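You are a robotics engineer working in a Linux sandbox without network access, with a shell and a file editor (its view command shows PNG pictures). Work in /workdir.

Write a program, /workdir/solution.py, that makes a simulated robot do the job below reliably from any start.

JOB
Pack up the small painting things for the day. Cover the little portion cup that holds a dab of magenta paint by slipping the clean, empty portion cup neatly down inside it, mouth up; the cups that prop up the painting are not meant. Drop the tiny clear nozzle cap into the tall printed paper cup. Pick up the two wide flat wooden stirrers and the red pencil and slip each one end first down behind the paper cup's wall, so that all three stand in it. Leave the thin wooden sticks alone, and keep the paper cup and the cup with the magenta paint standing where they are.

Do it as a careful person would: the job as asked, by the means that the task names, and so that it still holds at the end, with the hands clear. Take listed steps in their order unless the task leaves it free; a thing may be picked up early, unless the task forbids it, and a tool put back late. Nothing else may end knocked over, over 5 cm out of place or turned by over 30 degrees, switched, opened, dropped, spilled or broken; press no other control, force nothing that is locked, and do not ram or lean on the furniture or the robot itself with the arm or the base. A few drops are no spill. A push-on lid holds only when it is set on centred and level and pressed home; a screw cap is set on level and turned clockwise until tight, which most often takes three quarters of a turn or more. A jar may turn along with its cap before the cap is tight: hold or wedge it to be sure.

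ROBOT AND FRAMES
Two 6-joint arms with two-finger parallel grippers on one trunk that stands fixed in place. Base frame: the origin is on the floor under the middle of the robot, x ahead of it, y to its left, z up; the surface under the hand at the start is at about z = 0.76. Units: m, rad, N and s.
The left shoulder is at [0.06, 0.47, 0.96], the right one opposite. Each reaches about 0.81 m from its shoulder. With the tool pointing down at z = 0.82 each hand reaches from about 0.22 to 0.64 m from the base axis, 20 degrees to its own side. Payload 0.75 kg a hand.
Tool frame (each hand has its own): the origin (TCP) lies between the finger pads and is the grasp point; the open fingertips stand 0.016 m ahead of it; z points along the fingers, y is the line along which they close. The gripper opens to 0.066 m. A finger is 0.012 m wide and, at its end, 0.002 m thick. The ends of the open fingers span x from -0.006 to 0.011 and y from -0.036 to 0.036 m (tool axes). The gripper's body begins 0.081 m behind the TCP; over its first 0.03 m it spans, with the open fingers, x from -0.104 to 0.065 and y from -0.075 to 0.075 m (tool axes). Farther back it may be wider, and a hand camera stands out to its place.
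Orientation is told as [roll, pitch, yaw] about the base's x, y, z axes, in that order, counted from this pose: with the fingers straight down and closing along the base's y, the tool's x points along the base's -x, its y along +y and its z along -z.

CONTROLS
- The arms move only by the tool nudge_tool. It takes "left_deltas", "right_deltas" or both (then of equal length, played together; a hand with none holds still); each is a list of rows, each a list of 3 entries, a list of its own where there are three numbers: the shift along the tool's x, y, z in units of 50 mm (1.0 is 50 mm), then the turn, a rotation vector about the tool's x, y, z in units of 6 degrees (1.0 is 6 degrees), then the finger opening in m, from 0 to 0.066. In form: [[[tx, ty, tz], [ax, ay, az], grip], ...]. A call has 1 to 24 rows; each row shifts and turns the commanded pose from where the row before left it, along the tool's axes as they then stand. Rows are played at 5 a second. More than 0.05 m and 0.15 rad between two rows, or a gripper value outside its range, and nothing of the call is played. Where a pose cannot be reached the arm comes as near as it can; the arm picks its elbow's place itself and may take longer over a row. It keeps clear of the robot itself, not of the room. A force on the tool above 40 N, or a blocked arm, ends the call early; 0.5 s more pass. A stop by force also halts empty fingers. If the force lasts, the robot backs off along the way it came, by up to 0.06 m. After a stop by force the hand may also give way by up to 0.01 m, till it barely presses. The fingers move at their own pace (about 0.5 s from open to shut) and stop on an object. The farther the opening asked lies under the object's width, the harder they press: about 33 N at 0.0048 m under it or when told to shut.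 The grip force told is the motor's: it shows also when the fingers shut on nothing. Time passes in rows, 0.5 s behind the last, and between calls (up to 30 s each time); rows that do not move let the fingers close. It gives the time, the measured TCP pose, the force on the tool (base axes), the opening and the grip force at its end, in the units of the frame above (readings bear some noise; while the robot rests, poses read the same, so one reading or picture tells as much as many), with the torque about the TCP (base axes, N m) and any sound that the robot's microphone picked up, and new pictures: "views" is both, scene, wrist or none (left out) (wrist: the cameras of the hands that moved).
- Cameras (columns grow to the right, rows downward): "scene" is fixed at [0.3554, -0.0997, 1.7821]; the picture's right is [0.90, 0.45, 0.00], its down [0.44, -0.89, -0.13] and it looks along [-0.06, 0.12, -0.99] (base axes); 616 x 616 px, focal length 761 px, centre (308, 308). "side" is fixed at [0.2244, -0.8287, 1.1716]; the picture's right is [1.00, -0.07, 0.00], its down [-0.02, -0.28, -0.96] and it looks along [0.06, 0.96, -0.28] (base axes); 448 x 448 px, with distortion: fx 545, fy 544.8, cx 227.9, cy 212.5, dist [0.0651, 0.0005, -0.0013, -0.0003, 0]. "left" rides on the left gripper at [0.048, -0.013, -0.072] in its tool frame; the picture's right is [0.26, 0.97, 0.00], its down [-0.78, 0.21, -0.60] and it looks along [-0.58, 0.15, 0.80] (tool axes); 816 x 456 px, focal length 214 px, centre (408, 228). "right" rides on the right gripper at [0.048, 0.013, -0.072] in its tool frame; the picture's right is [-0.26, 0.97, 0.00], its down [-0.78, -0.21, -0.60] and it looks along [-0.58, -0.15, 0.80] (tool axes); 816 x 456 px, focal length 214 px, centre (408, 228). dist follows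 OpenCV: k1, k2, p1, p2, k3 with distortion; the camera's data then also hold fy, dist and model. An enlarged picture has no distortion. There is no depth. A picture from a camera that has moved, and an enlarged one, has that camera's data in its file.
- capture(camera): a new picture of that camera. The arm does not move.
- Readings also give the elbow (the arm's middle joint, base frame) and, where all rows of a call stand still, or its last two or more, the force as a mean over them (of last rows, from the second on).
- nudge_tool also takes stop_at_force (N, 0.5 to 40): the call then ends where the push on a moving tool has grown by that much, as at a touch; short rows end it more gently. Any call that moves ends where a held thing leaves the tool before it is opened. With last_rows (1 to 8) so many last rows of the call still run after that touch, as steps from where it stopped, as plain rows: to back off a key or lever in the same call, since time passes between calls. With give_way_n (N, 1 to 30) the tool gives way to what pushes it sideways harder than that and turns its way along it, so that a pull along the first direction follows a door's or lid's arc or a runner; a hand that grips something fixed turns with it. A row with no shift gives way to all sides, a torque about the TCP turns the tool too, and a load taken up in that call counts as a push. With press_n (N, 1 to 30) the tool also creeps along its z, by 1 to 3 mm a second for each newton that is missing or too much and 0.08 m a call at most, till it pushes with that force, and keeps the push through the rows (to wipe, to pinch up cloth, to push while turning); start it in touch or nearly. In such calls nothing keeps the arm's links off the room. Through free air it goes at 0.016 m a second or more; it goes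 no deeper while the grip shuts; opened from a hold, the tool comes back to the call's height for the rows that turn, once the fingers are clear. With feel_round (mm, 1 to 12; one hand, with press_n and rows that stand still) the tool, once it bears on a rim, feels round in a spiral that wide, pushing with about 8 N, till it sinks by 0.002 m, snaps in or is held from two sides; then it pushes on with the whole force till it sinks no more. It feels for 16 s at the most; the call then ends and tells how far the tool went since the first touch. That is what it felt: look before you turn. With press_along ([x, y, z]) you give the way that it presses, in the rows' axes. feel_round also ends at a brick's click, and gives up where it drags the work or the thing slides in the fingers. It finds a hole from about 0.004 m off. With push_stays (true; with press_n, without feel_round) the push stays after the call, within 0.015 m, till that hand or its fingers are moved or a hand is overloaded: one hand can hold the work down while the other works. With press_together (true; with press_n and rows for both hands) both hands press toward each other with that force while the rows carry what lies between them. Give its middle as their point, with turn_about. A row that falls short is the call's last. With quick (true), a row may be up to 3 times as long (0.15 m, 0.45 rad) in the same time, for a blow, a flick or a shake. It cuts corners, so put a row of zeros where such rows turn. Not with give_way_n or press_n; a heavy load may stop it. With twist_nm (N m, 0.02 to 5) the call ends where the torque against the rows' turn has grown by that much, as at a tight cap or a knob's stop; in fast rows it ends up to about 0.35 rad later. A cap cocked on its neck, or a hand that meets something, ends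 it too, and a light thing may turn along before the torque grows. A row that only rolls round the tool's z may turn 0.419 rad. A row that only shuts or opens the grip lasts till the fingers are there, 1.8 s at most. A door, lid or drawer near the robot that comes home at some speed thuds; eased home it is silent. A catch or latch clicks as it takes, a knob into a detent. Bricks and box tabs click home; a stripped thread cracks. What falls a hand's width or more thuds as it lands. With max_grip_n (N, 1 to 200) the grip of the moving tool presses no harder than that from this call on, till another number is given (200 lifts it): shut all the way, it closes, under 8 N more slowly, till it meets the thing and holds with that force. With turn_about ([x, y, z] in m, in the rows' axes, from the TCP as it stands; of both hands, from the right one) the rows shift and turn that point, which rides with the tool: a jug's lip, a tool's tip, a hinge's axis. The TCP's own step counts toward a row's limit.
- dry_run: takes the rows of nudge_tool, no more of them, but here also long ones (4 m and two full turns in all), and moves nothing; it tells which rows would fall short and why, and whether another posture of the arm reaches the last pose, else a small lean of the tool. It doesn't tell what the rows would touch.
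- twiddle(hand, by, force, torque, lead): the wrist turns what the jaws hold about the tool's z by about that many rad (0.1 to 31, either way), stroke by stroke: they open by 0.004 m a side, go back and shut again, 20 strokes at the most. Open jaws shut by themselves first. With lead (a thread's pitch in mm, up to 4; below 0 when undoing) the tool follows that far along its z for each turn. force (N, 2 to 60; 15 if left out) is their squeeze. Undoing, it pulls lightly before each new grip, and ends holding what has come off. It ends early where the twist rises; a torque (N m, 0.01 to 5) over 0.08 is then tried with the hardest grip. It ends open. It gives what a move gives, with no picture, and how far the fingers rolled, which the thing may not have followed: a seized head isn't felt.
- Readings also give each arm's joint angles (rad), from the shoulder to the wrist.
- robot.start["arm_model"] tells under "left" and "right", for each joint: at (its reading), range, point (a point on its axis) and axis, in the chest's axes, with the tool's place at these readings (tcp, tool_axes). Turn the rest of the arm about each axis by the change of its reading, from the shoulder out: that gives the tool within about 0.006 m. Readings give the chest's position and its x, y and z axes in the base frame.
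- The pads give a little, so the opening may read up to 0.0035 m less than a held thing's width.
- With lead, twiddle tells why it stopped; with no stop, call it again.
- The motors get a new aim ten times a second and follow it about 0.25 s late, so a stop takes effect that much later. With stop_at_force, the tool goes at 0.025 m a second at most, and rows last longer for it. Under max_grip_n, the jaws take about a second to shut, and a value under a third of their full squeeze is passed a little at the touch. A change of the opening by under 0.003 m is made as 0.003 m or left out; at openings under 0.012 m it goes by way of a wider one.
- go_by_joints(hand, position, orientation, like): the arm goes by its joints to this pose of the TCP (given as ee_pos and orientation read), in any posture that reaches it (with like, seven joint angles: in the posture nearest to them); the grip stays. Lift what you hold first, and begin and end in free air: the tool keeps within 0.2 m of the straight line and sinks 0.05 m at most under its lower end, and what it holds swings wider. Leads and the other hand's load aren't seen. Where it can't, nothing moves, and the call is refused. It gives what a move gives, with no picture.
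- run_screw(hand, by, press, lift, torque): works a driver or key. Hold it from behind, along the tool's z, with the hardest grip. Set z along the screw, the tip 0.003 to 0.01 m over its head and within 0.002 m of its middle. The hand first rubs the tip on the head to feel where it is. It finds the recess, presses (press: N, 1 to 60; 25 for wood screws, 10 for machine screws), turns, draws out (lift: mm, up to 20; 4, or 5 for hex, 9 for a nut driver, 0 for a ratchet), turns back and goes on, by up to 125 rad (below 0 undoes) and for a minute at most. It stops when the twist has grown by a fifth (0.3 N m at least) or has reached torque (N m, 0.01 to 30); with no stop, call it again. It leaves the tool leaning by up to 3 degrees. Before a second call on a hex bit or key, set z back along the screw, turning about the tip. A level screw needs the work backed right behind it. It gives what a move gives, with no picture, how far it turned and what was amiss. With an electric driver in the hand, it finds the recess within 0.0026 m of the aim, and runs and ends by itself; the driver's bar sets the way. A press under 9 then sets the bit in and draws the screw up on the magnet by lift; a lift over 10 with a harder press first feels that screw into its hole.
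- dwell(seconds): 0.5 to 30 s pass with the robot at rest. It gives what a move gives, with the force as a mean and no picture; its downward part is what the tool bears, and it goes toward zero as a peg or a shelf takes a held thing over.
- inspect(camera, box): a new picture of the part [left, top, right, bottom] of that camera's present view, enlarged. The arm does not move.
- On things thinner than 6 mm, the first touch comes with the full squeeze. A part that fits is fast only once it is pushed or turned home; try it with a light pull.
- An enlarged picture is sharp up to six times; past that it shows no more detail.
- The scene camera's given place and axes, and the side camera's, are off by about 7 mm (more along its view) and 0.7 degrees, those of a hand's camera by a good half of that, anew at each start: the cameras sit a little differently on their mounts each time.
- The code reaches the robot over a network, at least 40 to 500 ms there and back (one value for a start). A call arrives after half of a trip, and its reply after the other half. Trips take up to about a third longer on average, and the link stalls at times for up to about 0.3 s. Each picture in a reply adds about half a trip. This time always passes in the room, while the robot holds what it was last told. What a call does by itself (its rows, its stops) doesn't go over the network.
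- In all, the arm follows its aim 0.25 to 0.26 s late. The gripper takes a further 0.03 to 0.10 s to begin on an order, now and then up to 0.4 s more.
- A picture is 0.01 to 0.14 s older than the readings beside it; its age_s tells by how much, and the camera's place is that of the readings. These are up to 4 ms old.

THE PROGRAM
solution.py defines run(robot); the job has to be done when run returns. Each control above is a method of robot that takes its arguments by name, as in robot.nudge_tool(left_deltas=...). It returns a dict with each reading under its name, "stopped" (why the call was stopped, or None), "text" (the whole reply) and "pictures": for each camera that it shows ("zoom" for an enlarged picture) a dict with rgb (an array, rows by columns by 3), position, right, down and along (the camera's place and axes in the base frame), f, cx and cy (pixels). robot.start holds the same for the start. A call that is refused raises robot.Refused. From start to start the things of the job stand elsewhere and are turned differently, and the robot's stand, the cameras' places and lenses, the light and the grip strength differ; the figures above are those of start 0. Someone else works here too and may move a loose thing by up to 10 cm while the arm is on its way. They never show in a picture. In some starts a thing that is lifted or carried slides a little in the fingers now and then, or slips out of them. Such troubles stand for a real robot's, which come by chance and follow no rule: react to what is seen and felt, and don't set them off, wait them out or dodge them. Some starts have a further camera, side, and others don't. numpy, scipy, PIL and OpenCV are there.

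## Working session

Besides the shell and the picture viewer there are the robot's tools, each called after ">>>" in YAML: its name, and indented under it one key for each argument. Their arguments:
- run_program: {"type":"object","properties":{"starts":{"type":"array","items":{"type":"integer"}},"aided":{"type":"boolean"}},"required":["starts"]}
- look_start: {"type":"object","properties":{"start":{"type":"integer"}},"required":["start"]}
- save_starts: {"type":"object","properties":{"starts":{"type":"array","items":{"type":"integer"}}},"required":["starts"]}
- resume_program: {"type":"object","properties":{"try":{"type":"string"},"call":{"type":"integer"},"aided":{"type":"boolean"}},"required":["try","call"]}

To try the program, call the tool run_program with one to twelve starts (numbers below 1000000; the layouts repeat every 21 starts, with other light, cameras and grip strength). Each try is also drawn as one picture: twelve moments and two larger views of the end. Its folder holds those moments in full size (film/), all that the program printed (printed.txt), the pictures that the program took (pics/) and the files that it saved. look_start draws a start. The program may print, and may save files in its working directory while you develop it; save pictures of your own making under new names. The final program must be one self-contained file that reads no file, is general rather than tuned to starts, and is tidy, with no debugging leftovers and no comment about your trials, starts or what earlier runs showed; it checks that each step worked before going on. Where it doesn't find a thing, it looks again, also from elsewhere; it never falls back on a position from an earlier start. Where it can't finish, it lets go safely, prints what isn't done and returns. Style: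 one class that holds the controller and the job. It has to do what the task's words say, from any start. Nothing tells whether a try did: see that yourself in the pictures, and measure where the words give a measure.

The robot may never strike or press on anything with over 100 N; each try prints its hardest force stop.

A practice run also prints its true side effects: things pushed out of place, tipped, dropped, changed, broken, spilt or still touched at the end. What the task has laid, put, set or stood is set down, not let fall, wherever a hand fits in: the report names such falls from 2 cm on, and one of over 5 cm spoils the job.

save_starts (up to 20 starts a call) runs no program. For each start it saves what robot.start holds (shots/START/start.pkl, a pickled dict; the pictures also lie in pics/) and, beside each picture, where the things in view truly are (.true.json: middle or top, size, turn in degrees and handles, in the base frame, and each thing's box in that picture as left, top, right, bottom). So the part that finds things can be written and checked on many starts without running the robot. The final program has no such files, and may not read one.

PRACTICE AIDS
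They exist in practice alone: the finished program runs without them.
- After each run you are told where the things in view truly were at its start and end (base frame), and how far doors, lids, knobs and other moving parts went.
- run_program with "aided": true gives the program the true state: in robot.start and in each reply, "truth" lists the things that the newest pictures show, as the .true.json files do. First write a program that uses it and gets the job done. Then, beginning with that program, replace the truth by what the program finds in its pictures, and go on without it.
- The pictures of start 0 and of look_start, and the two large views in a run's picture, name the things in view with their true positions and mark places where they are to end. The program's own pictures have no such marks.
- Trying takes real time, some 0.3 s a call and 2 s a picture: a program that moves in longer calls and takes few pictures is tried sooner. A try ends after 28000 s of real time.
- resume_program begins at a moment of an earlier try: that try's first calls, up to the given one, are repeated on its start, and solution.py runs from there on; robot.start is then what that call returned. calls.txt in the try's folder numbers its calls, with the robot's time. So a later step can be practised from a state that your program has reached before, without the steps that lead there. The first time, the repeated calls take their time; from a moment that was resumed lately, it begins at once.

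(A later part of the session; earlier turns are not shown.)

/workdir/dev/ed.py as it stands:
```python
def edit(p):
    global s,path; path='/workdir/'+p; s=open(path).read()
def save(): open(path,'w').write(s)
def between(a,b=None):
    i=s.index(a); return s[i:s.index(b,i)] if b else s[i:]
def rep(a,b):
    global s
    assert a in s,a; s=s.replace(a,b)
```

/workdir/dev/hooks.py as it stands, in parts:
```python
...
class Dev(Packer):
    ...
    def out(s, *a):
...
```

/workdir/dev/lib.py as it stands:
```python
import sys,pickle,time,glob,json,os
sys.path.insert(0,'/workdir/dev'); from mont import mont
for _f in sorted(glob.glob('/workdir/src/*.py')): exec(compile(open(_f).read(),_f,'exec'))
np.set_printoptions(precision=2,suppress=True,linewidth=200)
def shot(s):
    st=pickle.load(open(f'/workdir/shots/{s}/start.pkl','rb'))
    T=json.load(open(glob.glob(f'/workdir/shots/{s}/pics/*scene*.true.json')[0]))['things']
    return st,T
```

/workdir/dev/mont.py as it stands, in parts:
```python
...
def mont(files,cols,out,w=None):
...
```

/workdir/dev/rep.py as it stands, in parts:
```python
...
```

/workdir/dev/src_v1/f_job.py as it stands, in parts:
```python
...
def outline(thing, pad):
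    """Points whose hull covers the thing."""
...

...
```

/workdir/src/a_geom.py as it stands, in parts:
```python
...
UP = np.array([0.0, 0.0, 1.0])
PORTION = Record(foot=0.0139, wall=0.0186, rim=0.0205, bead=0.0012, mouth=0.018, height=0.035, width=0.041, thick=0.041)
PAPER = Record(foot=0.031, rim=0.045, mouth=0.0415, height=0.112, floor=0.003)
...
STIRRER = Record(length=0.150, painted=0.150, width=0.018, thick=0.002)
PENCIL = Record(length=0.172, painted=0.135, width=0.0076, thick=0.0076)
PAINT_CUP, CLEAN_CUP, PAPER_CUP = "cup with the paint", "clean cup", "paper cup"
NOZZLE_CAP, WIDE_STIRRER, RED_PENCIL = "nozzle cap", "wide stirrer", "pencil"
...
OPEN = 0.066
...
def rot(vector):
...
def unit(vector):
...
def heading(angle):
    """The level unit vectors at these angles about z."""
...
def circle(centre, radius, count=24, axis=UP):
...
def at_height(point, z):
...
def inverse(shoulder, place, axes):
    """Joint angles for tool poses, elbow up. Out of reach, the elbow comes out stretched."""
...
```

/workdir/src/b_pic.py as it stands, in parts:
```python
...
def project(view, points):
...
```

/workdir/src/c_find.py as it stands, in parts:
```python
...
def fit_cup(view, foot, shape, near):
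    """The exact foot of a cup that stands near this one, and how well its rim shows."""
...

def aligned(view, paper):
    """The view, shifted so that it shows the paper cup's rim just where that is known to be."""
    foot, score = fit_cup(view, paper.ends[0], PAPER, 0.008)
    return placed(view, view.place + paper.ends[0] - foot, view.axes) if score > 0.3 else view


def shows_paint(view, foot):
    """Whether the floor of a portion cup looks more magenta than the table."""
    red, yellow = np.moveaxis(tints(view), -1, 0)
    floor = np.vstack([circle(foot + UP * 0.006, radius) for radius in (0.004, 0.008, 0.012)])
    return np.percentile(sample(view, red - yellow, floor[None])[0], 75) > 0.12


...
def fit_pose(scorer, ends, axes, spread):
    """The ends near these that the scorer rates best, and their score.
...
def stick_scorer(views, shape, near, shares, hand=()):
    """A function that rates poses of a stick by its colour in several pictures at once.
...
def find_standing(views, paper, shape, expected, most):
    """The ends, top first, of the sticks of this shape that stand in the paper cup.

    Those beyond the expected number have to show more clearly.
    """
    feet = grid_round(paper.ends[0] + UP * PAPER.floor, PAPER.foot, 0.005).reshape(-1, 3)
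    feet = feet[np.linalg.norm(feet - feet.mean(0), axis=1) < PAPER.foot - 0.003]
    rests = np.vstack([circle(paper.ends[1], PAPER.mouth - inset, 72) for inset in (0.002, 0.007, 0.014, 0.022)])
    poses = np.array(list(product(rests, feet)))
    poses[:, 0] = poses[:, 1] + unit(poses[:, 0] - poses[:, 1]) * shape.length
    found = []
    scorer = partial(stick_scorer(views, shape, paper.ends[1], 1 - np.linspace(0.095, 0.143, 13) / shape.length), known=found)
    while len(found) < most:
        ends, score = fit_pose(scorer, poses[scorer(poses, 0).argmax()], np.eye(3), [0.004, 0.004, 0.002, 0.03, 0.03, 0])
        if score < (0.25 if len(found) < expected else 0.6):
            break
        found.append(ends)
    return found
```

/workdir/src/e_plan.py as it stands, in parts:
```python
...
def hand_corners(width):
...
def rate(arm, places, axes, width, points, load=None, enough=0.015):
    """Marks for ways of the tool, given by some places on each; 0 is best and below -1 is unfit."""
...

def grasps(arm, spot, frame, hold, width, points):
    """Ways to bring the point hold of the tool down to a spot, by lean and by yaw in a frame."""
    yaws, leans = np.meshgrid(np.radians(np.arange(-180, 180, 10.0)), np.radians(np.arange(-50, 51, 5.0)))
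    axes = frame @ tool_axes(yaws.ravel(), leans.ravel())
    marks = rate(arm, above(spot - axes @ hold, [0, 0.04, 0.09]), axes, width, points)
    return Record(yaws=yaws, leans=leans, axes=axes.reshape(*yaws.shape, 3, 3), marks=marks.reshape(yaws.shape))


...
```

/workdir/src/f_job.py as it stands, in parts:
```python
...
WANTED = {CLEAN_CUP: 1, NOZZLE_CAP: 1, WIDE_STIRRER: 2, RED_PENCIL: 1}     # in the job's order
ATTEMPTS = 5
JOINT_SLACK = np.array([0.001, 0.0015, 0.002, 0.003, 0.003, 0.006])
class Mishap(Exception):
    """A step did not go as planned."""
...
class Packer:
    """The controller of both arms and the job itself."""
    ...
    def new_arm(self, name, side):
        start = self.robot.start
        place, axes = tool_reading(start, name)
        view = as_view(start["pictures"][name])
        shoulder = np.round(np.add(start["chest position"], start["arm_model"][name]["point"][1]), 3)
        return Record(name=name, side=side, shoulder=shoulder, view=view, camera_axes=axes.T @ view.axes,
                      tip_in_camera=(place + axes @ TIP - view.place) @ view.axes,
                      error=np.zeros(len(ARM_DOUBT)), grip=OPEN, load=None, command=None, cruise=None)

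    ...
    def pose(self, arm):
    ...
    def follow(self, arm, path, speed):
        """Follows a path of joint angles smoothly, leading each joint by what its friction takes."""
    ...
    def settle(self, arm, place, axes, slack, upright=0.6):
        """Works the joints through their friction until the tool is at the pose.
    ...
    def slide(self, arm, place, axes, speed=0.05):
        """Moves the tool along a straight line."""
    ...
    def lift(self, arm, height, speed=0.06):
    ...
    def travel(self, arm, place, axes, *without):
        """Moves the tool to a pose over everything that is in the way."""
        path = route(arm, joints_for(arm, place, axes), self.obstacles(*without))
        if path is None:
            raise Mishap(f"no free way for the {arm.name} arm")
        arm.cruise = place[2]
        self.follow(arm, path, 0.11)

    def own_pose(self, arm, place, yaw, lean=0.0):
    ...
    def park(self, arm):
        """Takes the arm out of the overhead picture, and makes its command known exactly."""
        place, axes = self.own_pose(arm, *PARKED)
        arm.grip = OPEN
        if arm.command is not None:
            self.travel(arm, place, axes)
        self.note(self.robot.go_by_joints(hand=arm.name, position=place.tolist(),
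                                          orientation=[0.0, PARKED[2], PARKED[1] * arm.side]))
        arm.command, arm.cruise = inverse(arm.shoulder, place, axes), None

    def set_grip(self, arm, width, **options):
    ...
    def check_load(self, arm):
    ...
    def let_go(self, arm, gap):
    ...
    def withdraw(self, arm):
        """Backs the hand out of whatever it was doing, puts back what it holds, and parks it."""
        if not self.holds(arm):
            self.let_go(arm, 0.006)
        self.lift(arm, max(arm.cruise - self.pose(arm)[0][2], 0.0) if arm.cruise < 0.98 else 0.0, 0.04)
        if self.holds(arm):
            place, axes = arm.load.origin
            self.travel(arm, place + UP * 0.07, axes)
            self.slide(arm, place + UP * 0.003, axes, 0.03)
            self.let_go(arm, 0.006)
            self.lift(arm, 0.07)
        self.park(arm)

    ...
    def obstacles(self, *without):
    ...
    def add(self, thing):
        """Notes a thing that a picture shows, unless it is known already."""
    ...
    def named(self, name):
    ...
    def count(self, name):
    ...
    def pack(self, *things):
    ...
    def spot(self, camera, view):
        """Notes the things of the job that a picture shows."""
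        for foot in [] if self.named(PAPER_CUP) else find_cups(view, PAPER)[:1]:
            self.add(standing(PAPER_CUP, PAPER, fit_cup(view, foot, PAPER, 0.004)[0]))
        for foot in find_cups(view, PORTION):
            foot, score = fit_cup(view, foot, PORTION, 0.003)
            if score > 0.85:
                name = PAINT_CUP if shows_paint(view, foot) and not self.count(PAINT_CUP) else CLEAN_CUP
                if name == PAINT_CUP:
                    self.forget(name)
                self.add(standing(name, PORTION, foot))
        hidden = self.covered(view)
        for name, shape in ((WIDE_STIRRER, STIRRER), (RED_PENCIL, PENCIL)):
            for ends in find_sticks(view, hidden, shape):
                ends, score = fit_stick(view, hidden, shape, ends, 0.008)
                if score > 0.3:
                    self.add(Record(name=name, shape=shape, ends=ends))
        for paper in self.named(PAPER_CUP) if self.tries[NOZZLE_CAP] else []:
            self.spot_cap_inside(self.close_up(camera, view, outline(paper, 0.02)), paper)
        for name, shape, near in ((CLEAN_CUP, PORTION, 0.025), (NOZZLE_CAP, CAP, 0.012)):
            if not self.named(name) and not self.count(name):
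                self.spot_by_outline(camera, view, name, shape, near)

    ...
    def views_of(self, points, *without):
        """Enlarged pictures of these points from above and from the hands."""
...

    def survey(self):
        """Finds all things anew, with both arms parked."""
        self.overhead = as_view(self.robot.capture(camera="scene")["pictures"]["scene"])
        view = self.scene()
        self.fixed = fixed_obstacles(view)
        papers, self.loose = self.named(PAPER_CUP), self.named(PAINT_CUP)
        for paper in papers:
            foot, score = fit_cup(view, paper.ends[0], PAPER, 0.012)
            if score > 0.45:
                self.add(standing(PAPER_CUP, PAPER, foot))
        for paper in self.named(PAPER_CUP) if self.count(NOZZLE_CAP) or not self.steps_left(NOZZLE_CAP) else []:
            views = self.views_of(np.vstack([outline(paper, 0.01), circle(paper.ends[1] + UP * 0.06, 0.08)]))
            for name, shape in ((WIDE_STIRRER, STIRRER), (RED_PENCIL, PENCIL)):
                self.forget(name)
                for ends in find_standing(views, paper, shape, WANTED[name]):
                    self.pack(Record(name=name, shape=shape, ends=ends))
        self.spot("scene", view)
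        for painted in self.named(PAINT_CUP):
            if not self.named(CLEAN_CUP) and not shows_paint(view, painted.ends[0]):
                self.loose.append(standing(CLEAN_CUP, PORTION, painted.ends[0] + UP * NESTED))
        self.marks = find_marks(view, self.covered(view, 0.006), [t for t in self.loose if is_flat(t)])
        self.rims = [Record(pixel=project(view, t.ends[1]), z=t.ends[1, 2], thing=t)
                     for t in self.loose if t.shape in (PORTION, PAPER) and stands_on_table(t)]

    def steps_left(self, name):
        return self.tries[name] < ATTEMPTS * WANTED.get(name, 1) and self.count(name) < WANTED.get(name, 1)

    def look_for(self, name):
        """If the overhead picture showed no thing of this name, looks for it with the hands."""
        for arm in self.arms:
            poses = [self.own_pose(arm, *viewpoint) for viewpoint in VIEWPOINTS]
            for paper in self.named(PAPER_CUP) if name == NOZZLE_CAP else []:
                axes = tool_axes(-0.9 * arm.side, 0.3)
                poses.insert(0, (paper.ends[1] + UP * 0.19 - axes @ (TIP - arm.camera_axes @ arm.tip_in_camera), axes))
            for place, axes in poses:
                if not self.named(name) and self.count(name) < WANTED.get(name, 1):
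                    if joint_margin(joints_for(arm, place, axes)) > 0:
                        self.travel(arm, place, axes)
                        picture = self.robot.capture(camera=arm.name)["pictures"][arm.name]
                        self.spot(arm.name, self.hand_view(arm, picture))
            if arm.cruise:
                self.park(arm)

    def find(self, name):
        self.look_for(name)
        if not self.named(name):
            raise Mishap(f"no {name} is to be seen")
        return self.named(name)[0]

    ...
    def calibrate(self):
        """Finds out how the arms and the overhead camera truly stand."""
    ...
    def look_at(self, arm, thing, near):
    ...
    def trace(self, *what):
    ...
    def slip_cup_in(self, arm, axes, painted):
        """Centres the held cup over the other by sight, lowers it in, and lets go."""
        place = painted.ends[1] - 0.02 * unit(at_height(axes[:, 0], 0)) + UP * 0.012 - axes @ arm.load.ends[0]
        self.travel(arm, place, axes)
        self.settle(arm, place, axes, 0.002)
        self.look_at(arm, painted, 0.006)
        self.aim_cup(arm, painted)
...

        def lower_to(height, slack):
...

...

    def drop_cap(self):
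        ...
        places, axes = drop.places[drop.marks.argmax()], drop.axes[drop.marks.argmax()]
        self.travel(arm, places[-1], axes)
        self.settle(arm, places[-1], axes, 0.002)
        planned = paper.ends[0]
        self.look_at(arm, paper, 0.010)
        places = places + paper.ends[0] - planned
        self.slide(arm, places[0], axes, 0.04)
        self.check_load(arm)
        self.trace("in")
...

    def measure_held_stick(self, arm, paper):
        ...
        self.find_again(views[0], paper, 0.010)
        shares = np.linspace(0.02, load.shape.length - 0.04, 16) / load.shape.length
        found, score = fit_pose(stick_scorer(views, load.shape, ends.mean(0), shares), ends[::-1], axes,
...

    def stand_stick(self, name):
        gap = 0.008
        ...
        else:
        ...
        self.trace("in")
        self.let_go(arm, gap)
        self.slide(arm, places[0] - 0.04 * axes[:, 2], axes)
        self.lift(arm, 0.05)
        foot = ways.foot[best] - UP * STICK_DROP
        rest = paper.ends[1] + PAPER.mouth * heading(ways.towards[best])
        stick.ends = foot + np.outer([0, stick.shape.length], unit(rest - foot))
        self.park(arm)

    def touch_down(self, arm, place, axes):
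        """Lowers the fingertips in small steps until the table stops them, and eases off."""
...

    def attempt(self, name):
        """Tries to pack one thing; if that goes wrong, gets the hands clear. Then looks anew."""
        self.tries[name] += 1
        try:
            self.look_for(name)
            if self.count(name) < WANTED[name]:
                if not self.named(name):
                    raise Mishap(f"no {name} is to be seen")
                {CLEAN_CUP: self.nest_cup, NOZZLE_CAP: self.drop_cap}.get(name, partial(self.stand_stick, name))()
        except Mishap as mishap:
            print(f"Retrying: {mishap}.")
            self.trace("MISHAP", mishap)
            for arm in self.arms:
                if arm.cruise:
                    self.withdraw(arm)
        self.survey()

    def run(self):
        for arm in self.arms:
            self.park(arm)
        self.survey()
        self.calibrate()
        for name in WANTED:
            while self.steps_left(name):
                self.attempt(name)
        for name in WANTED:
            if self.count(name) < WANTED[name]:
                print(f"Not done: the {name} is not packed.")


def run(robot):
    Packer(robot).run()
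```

```bash
cd /workdir; cat > /tmp/e.py <<'E'
exec(open('/workdir/dev/ed.py').read())
edit('src/c_find.py')
rep(between('def aligned(','def shows_paint('),'')
rep('1 - np.linspace(0.095, 0.143, 13) / shape.length','1 - np.linspace(0.110, 0.145, 10) / shape.length')
save()
edit('dev/t19.py')
rep(between("        al=[",'\n        f,sc='),'')
save()
E
python /tmp/e.py; python dev/t19.py
```

```text
10 140 [0.05 0.04 0.04] [0.03 0.04] []
10 182 [0.89 0.18 0.17] [0.05 0.05] [('rer', 4)]
10 227 [0.89 0.88 0.23] [0.05 0.05] [('rer', 4), ('rer', 3)]
10 272 [0.88 0.73 0.38] [0.86 0.33] [('rer', 3), ('rer', 9), ('cil', 4)]
t9 154 [0.89 0.69 0.11] [0.03 0.03] [('rer', 4)]
t9 192 [0.9  0.88 0.68] [0.03 0.03] [('rer', 2), ('rer', 3)]
t9 229 [0.9  0.89 0.61] [0.89 0.35] [('rer', 1), ('rer', 3), ('cil', 2)]
11 129 [0.83 0.16 0.12] [0.03 0.03] [('rer', 9)]
11 166 [0.86 0.78 0.28] [0.03 0.04] [('rer', 9), ('rer', 4)]
11 202 [0.86 0.78 0.27] [0.92 0.6 ] [('rer', 7), ('rer', 4), ('cil', 7)]
12 124 [0.81 0.17 0.16] [0.09 0.05] [('rer', 5)]
12 167 [0.81 0.65 0.31] [0.09 0.05] [('rer', 5), ('rer', 15)]
12 206 [0.8  0.56 0.31] [0.93 0.32] [('rer', 3), ('rer', 13), ('cil', 3)]
13 139 [0.85 0.23 0.11] [0.03 0.02] [('rer', 4)]
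13 185 [0.85 0.37 0.1 ] [0.93 0.34] [('rer', 4), ('cil', 5)]
15 146 [0.82 0.35 0.26] [0.03 0.03] [('rer', 4)]
15 188 [0.93 0.82 0.59] [0.04 0.03] [('rer', 2), ('rer', 1)]
15 224 [0.92 0.81 0.51] [0.94 0.62] [('rer', 12), ('rer', 3), ('cil', 3)]
16 144 [0.77 0.11 0.1 ] [0.03 0.03] [('rer', 8)]
16 180 [0.86 0.78 0.25] [0.03 0.03] [('rer', 3), ('rer', 3)]
16 224 [0.82 0.64 0.39] [0.8  0.37] [('rer', 6), ('rer', 7), ('cil', 3)]
17 132 [0.72 0.23 0.12] [0.03 0.03] [('rer', 2)]
17 148 [0.72 0.23 0.1 ] [0.03 0.03] [('rer', 2)]
17 196 [0.72 0.57 0.24] [0.03 0.03] [('rer', 2), ('rer', 2)]
17 239 [0.7  0.57 0.33] [0.95 0.73] [('rer', 3), ('rer', 5), ('cil', 5)]
```

```bash
cd /workdir; cat > /tmp/e.py <<'E'
exec(open('/workdir/dev/ed.py').read())
edit('src/c_find.py')
rep('(0.25 if len(found) < expected else 0.6)','(0.25 if len(found) < expected else 0.55 + 0.2 * len(found))')
save()
edit('src/f_job.py')
rep("load=None, command=None, cruise=None)","load=None, command=None, parked=False, cruise=0.0)")
rep('''        arm.cruise = place[2]
        self.follow(arm, path, 0.11)
''','''        arm.parked, arm.cruise = False, 0.0
        self.follow(arm, path, 0.11)
        arm.cruise = place[2]
''')
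rep("arm.command, arm.cruise = inverse(arm.shoulder, place, axes), None","arm.command, arm.parked = inverse(arm.shoulder, place, axes), True")
rep("self.lift(arm, max(arm.cruise - self.pose(arm)[0][2], 0.0) if arm.cruise < 0.98 else 0.0, 0.04)","self.lift(arm, max(arm.cruise - self.pose(arm)[0][2], 0.0), 0.04)")
rep('''            if arm.cruise:
                self.park(arm)''','''            if not arm.parked:
                self.park(arm)''')
rep(between('        for paper in self.named(PAPER_CUP) if self.count(NOZZLE_CAP) or','        for painted in self.named(PAINT_CUP):'),'''        self.spot("scene", view)
        for paper in self.named(PAPER_CUP) if self.tries[WIDE_STIRRER] else []:
            self.spot_standing(paper)
''')
rep('''    def survey(self):''','''    def spot_standing(self, paper):
        """Notes how the sticks stand in the paper cup; one that lies on the table is not among them."""
        views = self.views_of(np.vstack([outline(paper, 0.01), circle(paper.ends[1] + UP * 0.06, 0.08)]))
        for name, shape in STICKS.items():
            found = find_standing(views, paper, shape, self.count(name), WANTED[name] - len(self.named(name)))
            self.packed = [thing for thing in self.packed if thing.name != name]
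            self.packed += [Record(name=name, shape=shape, ends=ends) for ends in found]

    def survey(self):''')
rep("for name, shape in ((WIDE_STIRRER, STIRRER), (RED_PENCIL, PENCIL)):","for name, shape in STICKS.items():")
rep("ATTEMPTS = 5","STICKS = {WIDE_STIRRER: STIRRER, RED_PENCIL: PENCIL}\nATTEMPTS = 5")
rep(between("        shares = np.linspace(0.02, load.shape.length - 0.04, 16)","    def stand_stick"),'''        bare = (load.shape.length - load.shape.painted) / 2
        shares = np.linspace(bare + 0.004, load.shape.length - 0.03, 20) / load.shape.length
        scorer = stick_scorer(views, load.shape, ends.mean(0), shares, place + hand_corners(arm.width) @ axes.T)
        found, score = fit_pose(scorer, ends[::-1], axes, [0.003, 0.002, 0.003, 0.015, 0.1, 0.015])
        self.trace("held", score, scorer(ends[None, ::-1], 2)[0], (found[::-1] - ends) @ axes * 1000)
        if score > max(0.45, scorer(ends[None, ::-1], 2)[0] + 0.06):
            load.ends = (found[::-1] - place) @ axes

''')
rep(between("        self.let_go(arm, gap)\n        self.slide(arm, places[0] - 0.04","    def touch_down"),'''        self.let_go(arm, gap)
        stick.ends = ways.foot[best] - np.outer([0, stick.shape.length], ways.down[best])
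        self.pack(stick)
        self.slide(arm, places[0] - 0.04 * axes[:, 2], axes)
        self.lift(arm, 0.05)
        self.park(arm)

''')
rep(between("    def attempt(self, name):"),'''    def attempt(self, name):
        """Packs one thing of this name."""
        self.look_for(name)
        if self.count(name) < WANTED[name]:
            {CLEAN_CUP: self.nest_cup, NOZZLE_CAP: self.drop_cap}.get(name, partial(self.stand_stick, name))()

    def succeeds(self, step, *arguments):
        """Does a step, and tells whether it went as planned."""
        try:
            step(*arguments)
        except (Mishap, self.robot.Refused) as mishap:
            print(f"Setback: {mishap}.")
            self.trace("MISHAP", mishap)
            return False
        return True

    def get_clear(self):
        """Gets both hands empty and parked."""
        for arm in self.arms:
            if not (arm.parked or any(self.succeeds(self.withdraw, arm) for _ in range(3))):
                self.succeeds(self.let_go, arm, OPEN)
                raise Mishap(f"the {arm.name} arm cannot get clear")

    def work(self):
        for arm in self.arms:
            self.park(arm)
        self.survey()
        self.calibrate()
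        for name in WANTED:
            while self.count(name) < WANTED[name] and self.tries[name] < ATTEMPTS * WANTED[name]:
                self.tries[name] += 1
                self.succeeds(self.attempt, name)
                self.get_clear()
                self.survey()

    def run(self):
        if not self.succeeds(self.work):
            self.succeeds(self.get_clear)
        for name in WANTED:
            if self.count(name) < WANTED[name]:
                print(f"Not done: the {name} is not packed.")


def run(robot):
    Packer(robot).run()
''')
rep(between("    def steps_left(self, name):","    def look_for"),"")
rep('''        self.look_for(name)
        if not self.named(name):
            raise''','''        if name not in WANTED:
            self.look_for(name)
        if not self.named(name):
            raise''')
save()
E
python /tmp/e.py; python - <<'E'
import glob,re,collections,numpy as np
D=collections.defaultdict(list)
for d in sorted(glob.glob('/workdir/runs/01[2-4]*')):
    for l in open(d+'/out.txt'):
        m=re.match(r'\[\d+\] find_again (.*?) ([\d.-]+) \[',l)
        if m: D[m[1]].append(float(m[2]))
for k,v in D.items(): print(k,np.sort(v)[:14],len(v))
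E
```

```text
clean cup [0.066 0.077 0.084 0.441 0.515 0.523 0.534 0.542 0.546 0.55  0.6   0.961
 0.963 0.969] 38
cup with the paint [0.876 0.878 0.882 0.883 0.884 0.885 0.888 0.897 0.9   0.91  0.911 0.985] 12
nozzle cap [0.124 0.135 0.335 0.349 0.385 0.395 0.402 0.415 0.419 0.429 0.436 0.439
 0.449 0.451] 26
wide stirrer [0.    0.579 0.579 0.589 0.595 0.6   0.605 0.605 0.619 0.627 0.632 0.637
 0.64  0.643] 50
pencil [0.51  0.533 0.551 0.572 0.587 0.59  0.59  0.593 0.616 0.625 0.631 0.637
 0.637 0.658] 24
paper cup [0.373 0.375 0.375 0.39  0.445 0.499 0.509 0.542 0.556 0.564 0.599 0.603
 0.603 0.607] 36
```

```bash
cd /workdir; cat > dev/t22.py <<'E'
exec(open('/workdir/dev/lib.py').read())
import re
ims=[]
for d in sorted(glob.glob('/workdir/runs/01[34]*')):
    ns=[int(m[1]) for l in open(d+'/out.txt') for m in [re.match(r'\[(\d+)\] find_again paper cup ([\d.]+)',l)] if m and float(m[2])<0.55]
    L=pickle.load(open(d+'/log.pkl','rb')); paper=None
    for kind,n,tag,v,r in L:
        if kind=='survey': paper=[e for nm,e in r['things'] if nm==PAPER_CUP][0]
        if kind=='zoom' and n in ns:
            v=Record(**v); print(d[-2:],n,tag,round(fit_cup(v,paper[0],PAPER,0.01)[1],2),np.array([fit_cup(v,paper[0]+r*heading(a),PAPER,0.01)[1] for r in (0.02,0.05) for a in np.arange(4)*1.57]))
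            im=v.rgb[...,::-1].copy(); cv2.polylines(im,[project(v,circle(paper[1],0.045,48)).astype(np.int32)],True,(0,255,0),1); ims.append(im)
mont(ims[:6],3,'/workdir/dev/v.png',450)
E
python dev/t22.py
```

```text
t9 101 right 0.51 [0.11 0.23 0.17 0.33 0.07 0.22 0.16 0.13]
t9 140 right 0.81 [0.18 0.19 0.28 0.31 0.13 0.06 0.02 0.02]
11 85 right 0.37 [0.07 0.25 0.16 0.16 0.   0.18 0.1  0.05]
12 78 right 0.38 [0.07 0.19 0.13 0.17 0.   0.21 0.22 0.11]
13 94 left 0.39 [0.08 0.21 0.14 0.25 0.   0.19 0.19 0.13]
15 101 right 0.44 [0.15 0.21 0.13 0.19 0.01 0.22 0.16 0.09]
16 98 right 0.5 [0.16 0.27 0.15 0.18 0.07 0.13 0.11 0.15]
17 182 right 0.82 [0.18 0.17 0.32 0.37 0.14 0.03 0.   0.04]
```

View /workdir/dev/v.png

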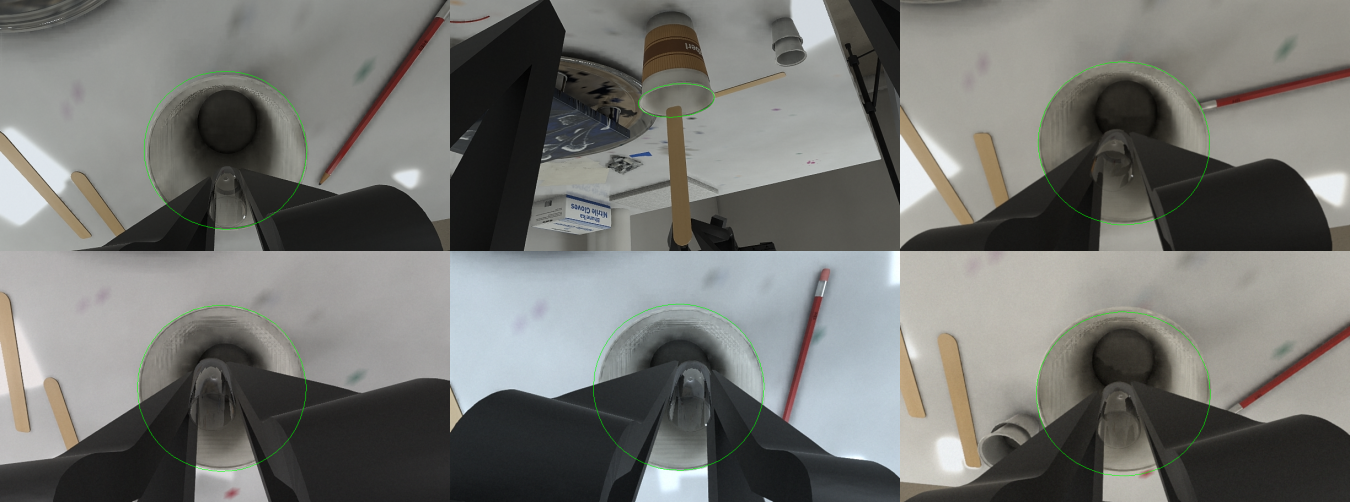

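```bash
cd /workdir; cat > /tmp/e.py <<'E'
exec(open('/workdir/dev/ed.py').read())
edit('src/f_job.py')
rep('''        self.travel(arm, places[-1], axes)
        self.settle(arm, places[-1], axes, 0.002)
        planned = paper.ends[0]
        self.look_at(arm, paper, 0.010)
        places = places + paper.ends[0] - planned
        self.slide(arm, places[0], axes, 0.04)
''','''        self.travel(arm, stepped_back(places[-1], axes), axes)
        planned = paper.ends[0]
        self.look_at(arm, paper, 0.010)
        places = places + paper.ends[0] - planned
        self.slide(arm, places[-1], axes, 0.04)
        self.settle(arm, places[-1], axes, 0.002)
        self.slide(arm, places[0], axes, 0.04)
''')
rep("place = painted.ends[1] - 0.02 * unit(at_height(axes[:, 0], 0)) + UP * 0.012 - axes @ arm.load.ends[0]","place = stepped_back(painted.ends[1] + UP * 0.012 - axes @ arm.load.ends[0], axes)")
save()
edit('src/e_plan.py')
rep('def grasps(','''def stepped_back(place, axes):
    """A place beside this one from which the hand's camera sees it past the fingers."""
    return place - 0.022 * unit(at_height(axes[:, 0], 0))


def grasps(''')
save()
E
python /tmp/e.py; cat dev/build.sh; cat > dev/fumble.py <<'E'
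class Fumble(Dev):
    MODES = 'ABD'
    def __init__(s, robot):
        super().__init__(robot); s.done = set(); s.rng = np.random.default_rng(int(abs(robot.start['left_ee_pos'][0]) * 1e4))
    def once(s, m):
        if m in s.MODES and m not in s.done: s.done.add(m); s.out('FUMBLE', m); return True
    def pick_up(s, arm, thing, place, axes, force):
        super().pick_up(arm, thing, place, axes, force)
        if s.once('A' if thing.shape is PORTION else 'B'):
            p, R = s.pose(arm)
            for a in s.rng.permutation([0.9, -0.9]):
                R2 = R @ rot([0, a, 0])
                if rate(arm, p[None, None], R2[None], 0.06, s.obstacles())[0] > -1: break
            s.slide(arm, p - UP * 0.01, R2); s.set_grip(arm, OPEN); s.check_load(arm) if False else None
            arm.load = None; raise Mishap('fumbled')
    def aim_cup(s, arm, painted):
        r = super().aim_cup(arm, painted)
        if np.hypot(*r[:2]) < 0.004 and s.once('C'):
            p, R = s.pose(arm); s.slide(arm, p + UP * 0.01 + s.rng.uniform(0.005, 0.009) * heading(s.rng.uniform(0, 7)), R); s.set_grip(arm, OPEN); arm.load = None; raise Mishap('fumbled')
        return r
    def measure_held_stick(s, arm, paper):
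        if s.once('D'): raise Mishap('pretend')
        return super().measure_held_stick(arm, paper)
Dev = Fumble
E
sed -i 's/^cat \(.*\)\$1/cat \1"$@"/' dev/build.sh; cat dev/build.sh
```

```text
#!/bin/bash
cd /workdir; cat src/*.py "$@" > solution.py; python3 -m py_compile solution.py && wc -l solution.py
#!/bin/bash
cd /workdir; cat src/*.py "$@" > solution.py; python3 -m py_compile solution.py && wc -l solution.py
```

```bash
cd /workdir; dev/build.sh dev/hooks.py dev/fumble.py
```

```text
1754 solution.py
```

>>> run_program:
  starts: [18,19,20]
  aided: true

```text
start 18: the program ran to its end; ended at 564 s after 288 calls; force stops 0; side effects: none; picture: runs/015_start18/film.png
truly, at the start (base frame, m): clean portion cup middle [0.389, 0.052, 0.777], turned -97.0 degrees; clean portion cup middle [0.307, 0.059, 0.777], turned 31.0 degrees; nozzle cap middle [0.344, -0.156, 0.775], turned 163.0 degrees; paper cup middle [0.42, -0.06, 0.816], turned -90.0 degrees; wide stirrer middle [0.388, 0.166, 0.761], turned -169.0 degrees; wide stirrer middle [0.34, 0.12, 0.761], turned 0.0 degrees; pencil middle [0.4, -0.19, 0.764], turned -90.0 degrees; small riser cup middle [0.629, 0.103, 0.78], turned -90.0 degrees; small riser cup middle [0.626, -0.045, 0.78], turned -90.0 degrees
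truly, at the end (base frame, m): clean portion cup middle [0.307, 0.059, 0.799], turned -67.0 degrees; clean portion cup middle [0.307, 0.059, 0.777], turned 32.0 degrees; nozzle cap middle [0.423, -0.047, 0.772], turned 171.0 degrees; paper cup middle [0.421, -0.059, 0.816], turned -88.0 degrees; wide stirrer middle [0.39, -0.05, 0.839], turned -19.0 degrees; wide stirrer middle [0.413, -0.091, 0.839], turned -104.0 degrees; pencil middle [0.455, -0.064, 0.85], turned -25.0 degrees; lid middle [0.55, -0.45, 0.842], turned -90.0 degrees; black paint tub middle [0.55, -0.45, 0.803], turned -90.0 degrees
Setback: fumbled.
Setback: fumbled.
Setback: pretend.

start 19: the program ran to its end; ended at 604 s after 288 calls; force stops 0; side effects: none; picture: runs/015_start19/film.png
truly, at the start (base frame, m): clean portion cup middle [0.414, 0.041, 0.777], turned -9.0 degrees; clean portion cup middle [0.313, 0.06, 0.777], turned 44.0 degrees; nozzle cap middle [0.369, -0.178, 0.775], turned -160.0 degrees; paper cup middle [0.42, -0.06, 0.816], turned -90.0 degrees; wide stirrer middle [0.411, 0.168, 0.761], turned -16.0 degrees; wide stirrer middle [0.34, 0.12, 0.761], turned 0.0 degrees; pencil middle [0.4, -0.19, 0.764], turned -90.0 degrees; small riser cup middle [0.626, -0.045, 0.78], turned -90.0 degrees; stir stick middle [0.691, -0.22, 0.824], turned -99.0 degrees
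truly, at the end (base frame, m): clean portion cup middle [0.313, 0.059, 0.799], turned -12.0 degrees; clean portion cup middle [0.313, 0.059, 0.777], turned 44.0 degrees; nozzle cap middle [0.42, -0.057, 0.78], turned 0.0 degrees; paper cup middle [0.42, -0.06, 0.816], turned -90.0 degrees; wide stirrer middle [0.389, -0.05, 0.839], turned 169.0 degrees; wide stirrer middle [0.413, -0.093, 0.839], turned -103.0 degrees; pencil middle [0.389, -0.075, 0.851], turned -150.0 degrees; lid middle [0.55, -0.45, 0.842], turned -90.0 degrees; black paint tub middle [0.55, -0.45, 0.803], turned -90.0 degrees
Setback: fumbled.
Setback: fumbled.
Setback: pretend.

start 20: the program ran to its end; ended at 687 s after 298 calls; force stops 0; side effects: none; picture: runs/015_start20/film.png
truly, at the start (base frame, m): clean portion cup middle [0.5, 0.05, 0.777], turned -90.0 degrees; clean portion cup middle [0.422, 0.049, 0.777], turned 34.0 degrees; nozzle cap middle [0.369, -0.001, 0.775], turned 116.0 degrees; paper cup middle [0.52, -0.06, 0.816], turned -90.0 degrees; wide stirrer middle [0.508, 0.163, 0.761], turned 174.0 degrees; wide stirrer middle [0.455, 0.125, 0.761], turned 174.0 degrees; pencil middle [0.508, -0.184, 0.764], turned 9.0 degrees
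truly, at the end (base frame, m): clean portion cup middle [0.423, 0.049, 0.799], turned -79.0 degrees; clean portion cup middle [0.423, 0.049, 0.777], turned 34.0 degrees; nozzle cap middle [0.528, -0.056, 0.78], turned -83.0 degrees; paper cup middle [0.514, -0.062, 0.816], turned -88.0 degrees; wide stirrer middle [0.51, -0.049, 0.829], turned 104.0 degrees; wide stirrer middle [0.484, -0.051, 0.839], turned 173.0 degrees; pencil middle [0.537, -0.086, 0.849], turned 121.0 degrees; lid middle [0.65, -0.45, 0.842], turned -90.0 degrees
Setback: the left arm cannot reach.
Setback: fumbled.
Setback: the wide stirrer is not where it was.
Setback: pretend.
```

```bash
cd /workdir; for s in 18 19 20; do echo == $s; grep -v -e settle -e touch -e learn -e 'cam \[' -e inside -e '] way' -e '] over' -e lifted runs/015_start$s/out.txt | grep -v -e 'find_again [wp]' -e 'aim' | cut -c1-170 | head -42; done; python dev/rep.py 015
```

```text
== 18
[4] specks nozzle cap [0.43]
[4] survey 25 er cup[419 -68] an cup[388  44]  paint[305  52] tirrer[338 113] tirrer[387 159] pencil[ 398 -205] le cap[ 341 -165] | packed  4.3
[34] specks nozzle cap [0.41]
[34] survey 24 er cup[422 -58] an cup[390  54]  paint[309  60] tirrer[389 168] tirrer[340 121] pencil[ 403 -194] le cap[ 346 -155] | packed  3.6
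[34] plan -0.005 left [-0.03 -0.08 -1.  ] [-0.03 -0.08 -1.  ]
[38] find_again clean cup 0.989 [[0.42 0.4  0.  ] [0.42 0.4  0.  ]]
[40] find_again clean cup 0.985 [[ 0.61 -0.43  0.  ] [ 0.61 -0.43  0.  ]]
[42] taken left [389.66  54.37 795.39] w 39.1 F [-9.9 10.5  1.9] 5.0
[44] FUMBLE A
[47] MISHAP fumbled
[54] specks nozzle cap [0.41]
[54] survey 23 er cup[422 -59] an cup[391  24]  paint[309  60] tirrer[389 167] tirrer[341 121] pencil[ 403 -195] le cap[ 346 -155] | packed  3.9
[54] plan -0.018 left [ 0.   -0.17 -0.98] [ 0.   -0.17 -0.98]
[58] find_again clean cup 0.989 [[-0.23  0.94  0.  ] [-0.23  0.94  0.  ]]
[60] find_again clean cup 0.98 [[0.19 0.31 0.  ] [0.19 0.31 0.  ]]
[62] taken left [390.46  24.44 796.55] w 39.4 F [ 3.8 -5.5  5. ] 4.6
[66] find_again cup with the paint 0.986 [[-0.65  0.87  0.  ] [-0.65  0.87  0.  ]]
[79] lower left [309.38  62.13 819.44] w 39.3 F [-0.7  2.9  4.8] 4.7
[83] find_again clean cup 0.519 [[ 0.19  0.4  -0.02] [ 0.15  0.33 -0.02]]
[89] specks nozzle cap [0.4]
[89] survey 23 er cup[422 -59] tirrer[389 167] tirrer[341 121] pencil[ 403 -194] le cap[ 346 -155] | packed cup int 3.0
[89] plan -0.181 right [ 0.    0.09 -1.  ]
[93] find_again nozzle cap 0.401 [[ 0.48 -0.58 -0.18] [ 0.51 -0.55 -0.18]]
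[95] find_again nozzle cap 0.425 [[ 0.26  0.05 -0.09] [ 0.3   0.08 -0.09]]
[99] taken right [ 345.55 -160.03  779.42] w 14.2 F [ 0.5 -0.4  5.7] 6.5
[101] FUMBLE B
[104] MISHAP fumbled
[116] specks nozzle cap [0.35 0.08 0.16 0.07 0.17]
[116] survey 23 er cup[422 -59] tirrer[341 121] tirrer[389 167] pencil[ 403 -195] le cap[ 339 -209] | packed cup int 7.6
[116] plan -0.178 right [ 0.  0. -1.]
[120] find_again nozzle cap 0.299 [[ 0.8   0.1  -0.22] [ 0.69  0.12 -0.21]]
[122] find_again nozzle cap 0.302 [[ 0.27  0.17 -0.33] [ 0.19  0.19 -0.29]]
[125] taken right [ 338.14 -211.36  776.54] w 14.8 F [-0.7  0.   6.7] 6.9
[131] in right [423.32 -52.49 853.09] w 14.8 F [-1.  -1.   4.7] 7.0
[139] survey 22 er cup[422 -59] tirrer[390 167] tirrer[341 121] pencil[ 404 -195] | packed cup int cap 4.1
[139] plan -0.275 left 1 1 0.209
[153] taken left [401.94 122.17 776.24] w 17.2 F [ 2.1 -2.2  7.6] 16.1
[161] FUMBLE D
[161] MISHAP pretend
[175] survey 22 er cup[422 -58] tirrer[339 122] tirrer[390 167] pencil[ 404 -194] | packed cup int cap 4.9
[175] plan -0.275 left 1 1 0.209
[190] taken left [402.86 122.83 776.3 ] w 17.2 F [-1.9  0.9  7.5] 16.5
== 19
[4] specks nozzle cap [0.46]
[4] survey 30 er cup[412 -61] an cup[406  41]  paint[305  60] tirrer[331 120] tirrer[402 169] pencil[ 392 -198] le cap[ 360 -181] | packed  4.6
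[34] specks nozzle cap [0.41]
[34] survey 29 er cup[419 -60] an cup[413  41]  paint[312  60] tirrer[409 168] tirrer[338 120] pencil[ 399 -196] le cap[ 367 -178] | packed  4.0
[34] plan -0.018 left [-0.09 -0.15 -0.98] [-0.09 -0.15 -0.98]
[38] find_again clean cup 0.99 [[0.44 0.75 0.  ] [0.44 0.75 0.  ]]
[40] find_again clean cup 0.983 [[0.49 0.19 0.  ] [0.49 0.19 0.  ]]
[42] taken left [412.    42.36 795.73] w 37.9 F [-1.3  1.1  4.8] 3.7
[44] FUMBLE A
[47] MISHAP fumbled
[54] specks nozzle cap [0.41]
[54] survey 30 er cup[419 -60] an cup[397  31]  paint[313  60] tirrer[410 168] tirrer[339 120] pencil[ 399 -196] le cap[ 368 -178] | packed  3.8
[54] plan -0.018 left [-0.03 -0.17 -0.98] [-0.03 -0.17 -0.98]
[58] find_again clean cup 0.991 [[-0.6   1.09  0.  ] [-0.6   1.09  0.  ]]
[61] find_again clean cup 0.981 [[ 0.58 -0.08  0.  ] [ 0.58 -0.08  0.  ]]
[63] taken left [396.17  30.18 798.38] w 40.5 F [-2.5  3.   4.5] 2.6
[67] find_again cup with the paint 0.931 [[-1.05  0.21  0.  ] [-1.05  0.21  0.  ]]
[74] lower left [311.14  57.61 822.53] w 40.5 F [ 3.2 -4.3  6.2] 3.6
[78] find_again clean cup 0.548 [[ 0.05 -0.89  0.04] [ 0.06 -0.95  0.04]]
[84] specks nozzle cap [0.42]
[84] survey 31 er cup[419 -60] tirrer[410 168] tirrer[339 120] pencil[ 399 -195] le cap[ 367 -178] | packed cup int 3.7
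[84] plan -0.186 right [ 0.09  0.02 -1.  ]
[88] find_again nozzle cap 0.448 [[-0.61 -0.42 -0.1 ] [-0.56 -0.42 -0.1 ]]
[90] find_again nozzle cap 0.429 [[ 0.39  1.12 -0.13] [ 0.4   1.11 -0.13]]
[93] taken right [ 364.47 -179.34  780.2 ] w 14.6 F [-4.1 -5.   3.7] 5.4
[95] FUMBLE B
[98] MISHAP fumbled
[110] specks nozzle cap [0.32 0.12 0.16 0.22 0.13]
[110] survey 31 er cup[419 -60] tirrer[410 168] tirrer[339 120] pencil[ 399 -196] le cap[ 328 -183] | packed cup int 7.5
[110] plan -0.185 right [ 0.  0. -1.]
[113] find_again nozzle cap 0.345 [[ 0.81 -0.81 -0.08] [ 0.8  -0.81 -0.08]]
[115] find_again nozzle cap 0.291 [[ 0.19  0.62 -0.14] [ 0.2   0.57 -0.14]]
[118] taken right [ 329.49 -181.97  780.46] w 14.4 F [-0.4 -1.1  6.4] 5.0
[125] in right [419.84 -57.51 856.46] w 14.3 F [3.5 3.7 5.4] 4.7
[133] survey 31 er cup[419 -60] tirrer[410 168] tirrer[339 120] pencil[ 399 -196] | packed cup int cap 4.2
[133] plan -0.233 left 1 1 0.209
[145] taken left [402.6  119.54 776.26] w 17.1 F [10.8 -9.5  8.6] 17.1
[152] FUMBLE D
[152] MISHAP pretend
[166] survey 30 er cup[419 -61] tirrer[410 167] tirrer[340 120] pencil[ 400 -196] | packed cup int cap 4.8
[166] plan -0.233 left 1 1 0.209
[183] taken left [403.88 121.58 776.27] w 17.1 F [-5.5  5.8  8.1] 17.2
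== 20
[4] specks nozzle cap [0.37]
[4] survey 34 er cup[527 -73]  paint[431  33] an cup[508  34] tirrer[464 107] tirrer[516 145] pencil[ 520 -197] le cap[378 -16] | packed  4.6
[36] specks nozzle cap [0.42]
[36] survey 36 er cup[523 -55]  paint[424  52] an cup[502  54] tirrer[456 129] tirrer[509 167] pencil[ 518 -179] le cap[371   2] | packed  4.7
[36] plan -0.042 left [ 0.2  -0.17 -0.97] [ 0.2  -0.17 -0.97]
[40] find_again clean cup 0.988 [[-1.82  1.8   0.  ] [-1.82  1.8   0.  ]]
[42] find_again clean cup 0.981 [[-0.31  0.07  0.  ] [-0.31  0.07  0.  ]]
[44] taken left [499.53  56.45 796.93] w 40.0 F [-5.8  4.6  4.8] 3.0
[46] FUMBLE A
[46] MISHAP the left arm cannot reach
[56] specks nozzle cap [0.4]
[56] survey 38 er cup[522 -54]  paint[423  53] an cup[498  57] tirrer[455 130] tirrer[508 168] pencil[ 518 -178] le cap[370   2] | packed  3.9
[56] plan -0.041 left [ 0.17 -0.2  -0.97] [ 0.17 -0.2  -0.97]
[60] find_again clean cup 0.981 [[-0.99  1.35  0.  ] [-0.99  1.35  0.  ]]
[62] find_again clean cup 0.977 [[-0.24 -0.34  0.  ] [-0.24 -0.34  0.  ]]
[67] taken left [499.27  55.52 801.45] w 40.8 F [-2.3  3.7  4.2] 4.9
[71] find_again cup with the paint 0.96 [[-1.01  0.6   0.  ] [-1.01  0.6   0.  ]]
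[82] lower left [425.68  52.37 826.32] w 40.4 F [ 2.  -3.1  4.3] 5.3
[86] find_again clean cup 0.593 [[0.82 1.04 0.41] [1.36 1.02 0.4 ]]
[92] specks nozzle cap [0.4]
[92] survey 31 er cup[522 -54] tirrer[455 130] tirrer[507 169] pencil[ 517 -177] le cap[370   3] | packed cup int 2.9
[92] plan -0.31 right [ 0.    0.09 -1.  ]
[96] find_again nozzle cap 0.487 [[ 0.12 -0.77 -0.18] [ 0.13 -0.75 -0.18]]
[98] find_again nozzle cap 0.472 [[ 0.03  0.03 -0.06] [ 0.05  0.05 -0.06]]
[101] taken right [370.31  -3.44 778.61] w 14.4 F [-2.2 -2.8  5.2] 6.4
[103] FUMBLE B
[106] MISHAP fumbled
[114] specks nozzle cap [0.37]
[114] survey 31 er cup[522 -54] tirrer[455 129] tirrer[507 168] pencil[ 517 -178] le cap[366 -47] | packed cup int 4.2
[114] plan -0.267 right [ 0.  0. -1.]
[118] find_again nozzle cap 0.319 [[ 0.14 -0.49 -0.21] [ 0.18 -0.51 -0.21]]
[120] find_again nozzle cap 0.286 [[ 0.1   1.02 -0.27] [ 0.13  1.01 -0.27]]
[123] taken right [362.33 -45.12 780.13] w 14.6 F [4.7 6.1 5.3] 7.0
[129] in right [525.96 -52.78 864.37] w 14.6 F [2.1 2.4 5.7] 6.9
[137] survey 32 er cup[522 -54] tirrer[455 130] tirrer[507 168] pencil[ 517 -177] | packed cup int cap 4.3
[137] plan -0.593 left 1 1 0.209
[143] MISHAP the wide stirrer is not where it was
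[153] survey 34 er cup[522 -54] tirrer[455 130] tirrer[580 182] pencil[ 517 -177] | packed cup int cap 5.4
[153] plan -0.581 left 1 1 0.209
[166] taken left [518.12 188.58 776.28] w 17.2 F [ 1.5 -0.8  8.2] 16.1
[173] FUMBLE D
[173] MISHAP pretend
015_start18 plan -0.0l -0.0l -0.2r -0.2r -0.3l -0.3l -0.3l -0.7r | way -0.2 -0.2 -0.2 -0.6 | held 0.9:2 0.8:0 0.6:2 | in .14 .38 .37 .38 .38 .40 | aims 3 0.9 |  cup int cap rer rer cil
015_start19 plan -0.0l -0.0l -0.2r -0.2r -0.2l -0.2l -0.3l -0.3r | way -0.2 -0.2 -0.3 -0.3 | held 0.9:2 0.8:1 1.0:3 | in .18 .47 .47 .47 .47 .47 | aims 3 0.3 |  cup int cap rer rer cil
015_start20 plan -0.0l -0.0l -0.3r -0.3r -0.6l -0.6l -0.6l -0.8l -0.8r | way -0.5 -0.5 -0.7 -0.8 | held 0.8:3 0.8:4 0.9:7 | in .14 .49 .51 .48 .33 .32 .39 | aims 3 0.2 |  cup int cap rer rer cil
```

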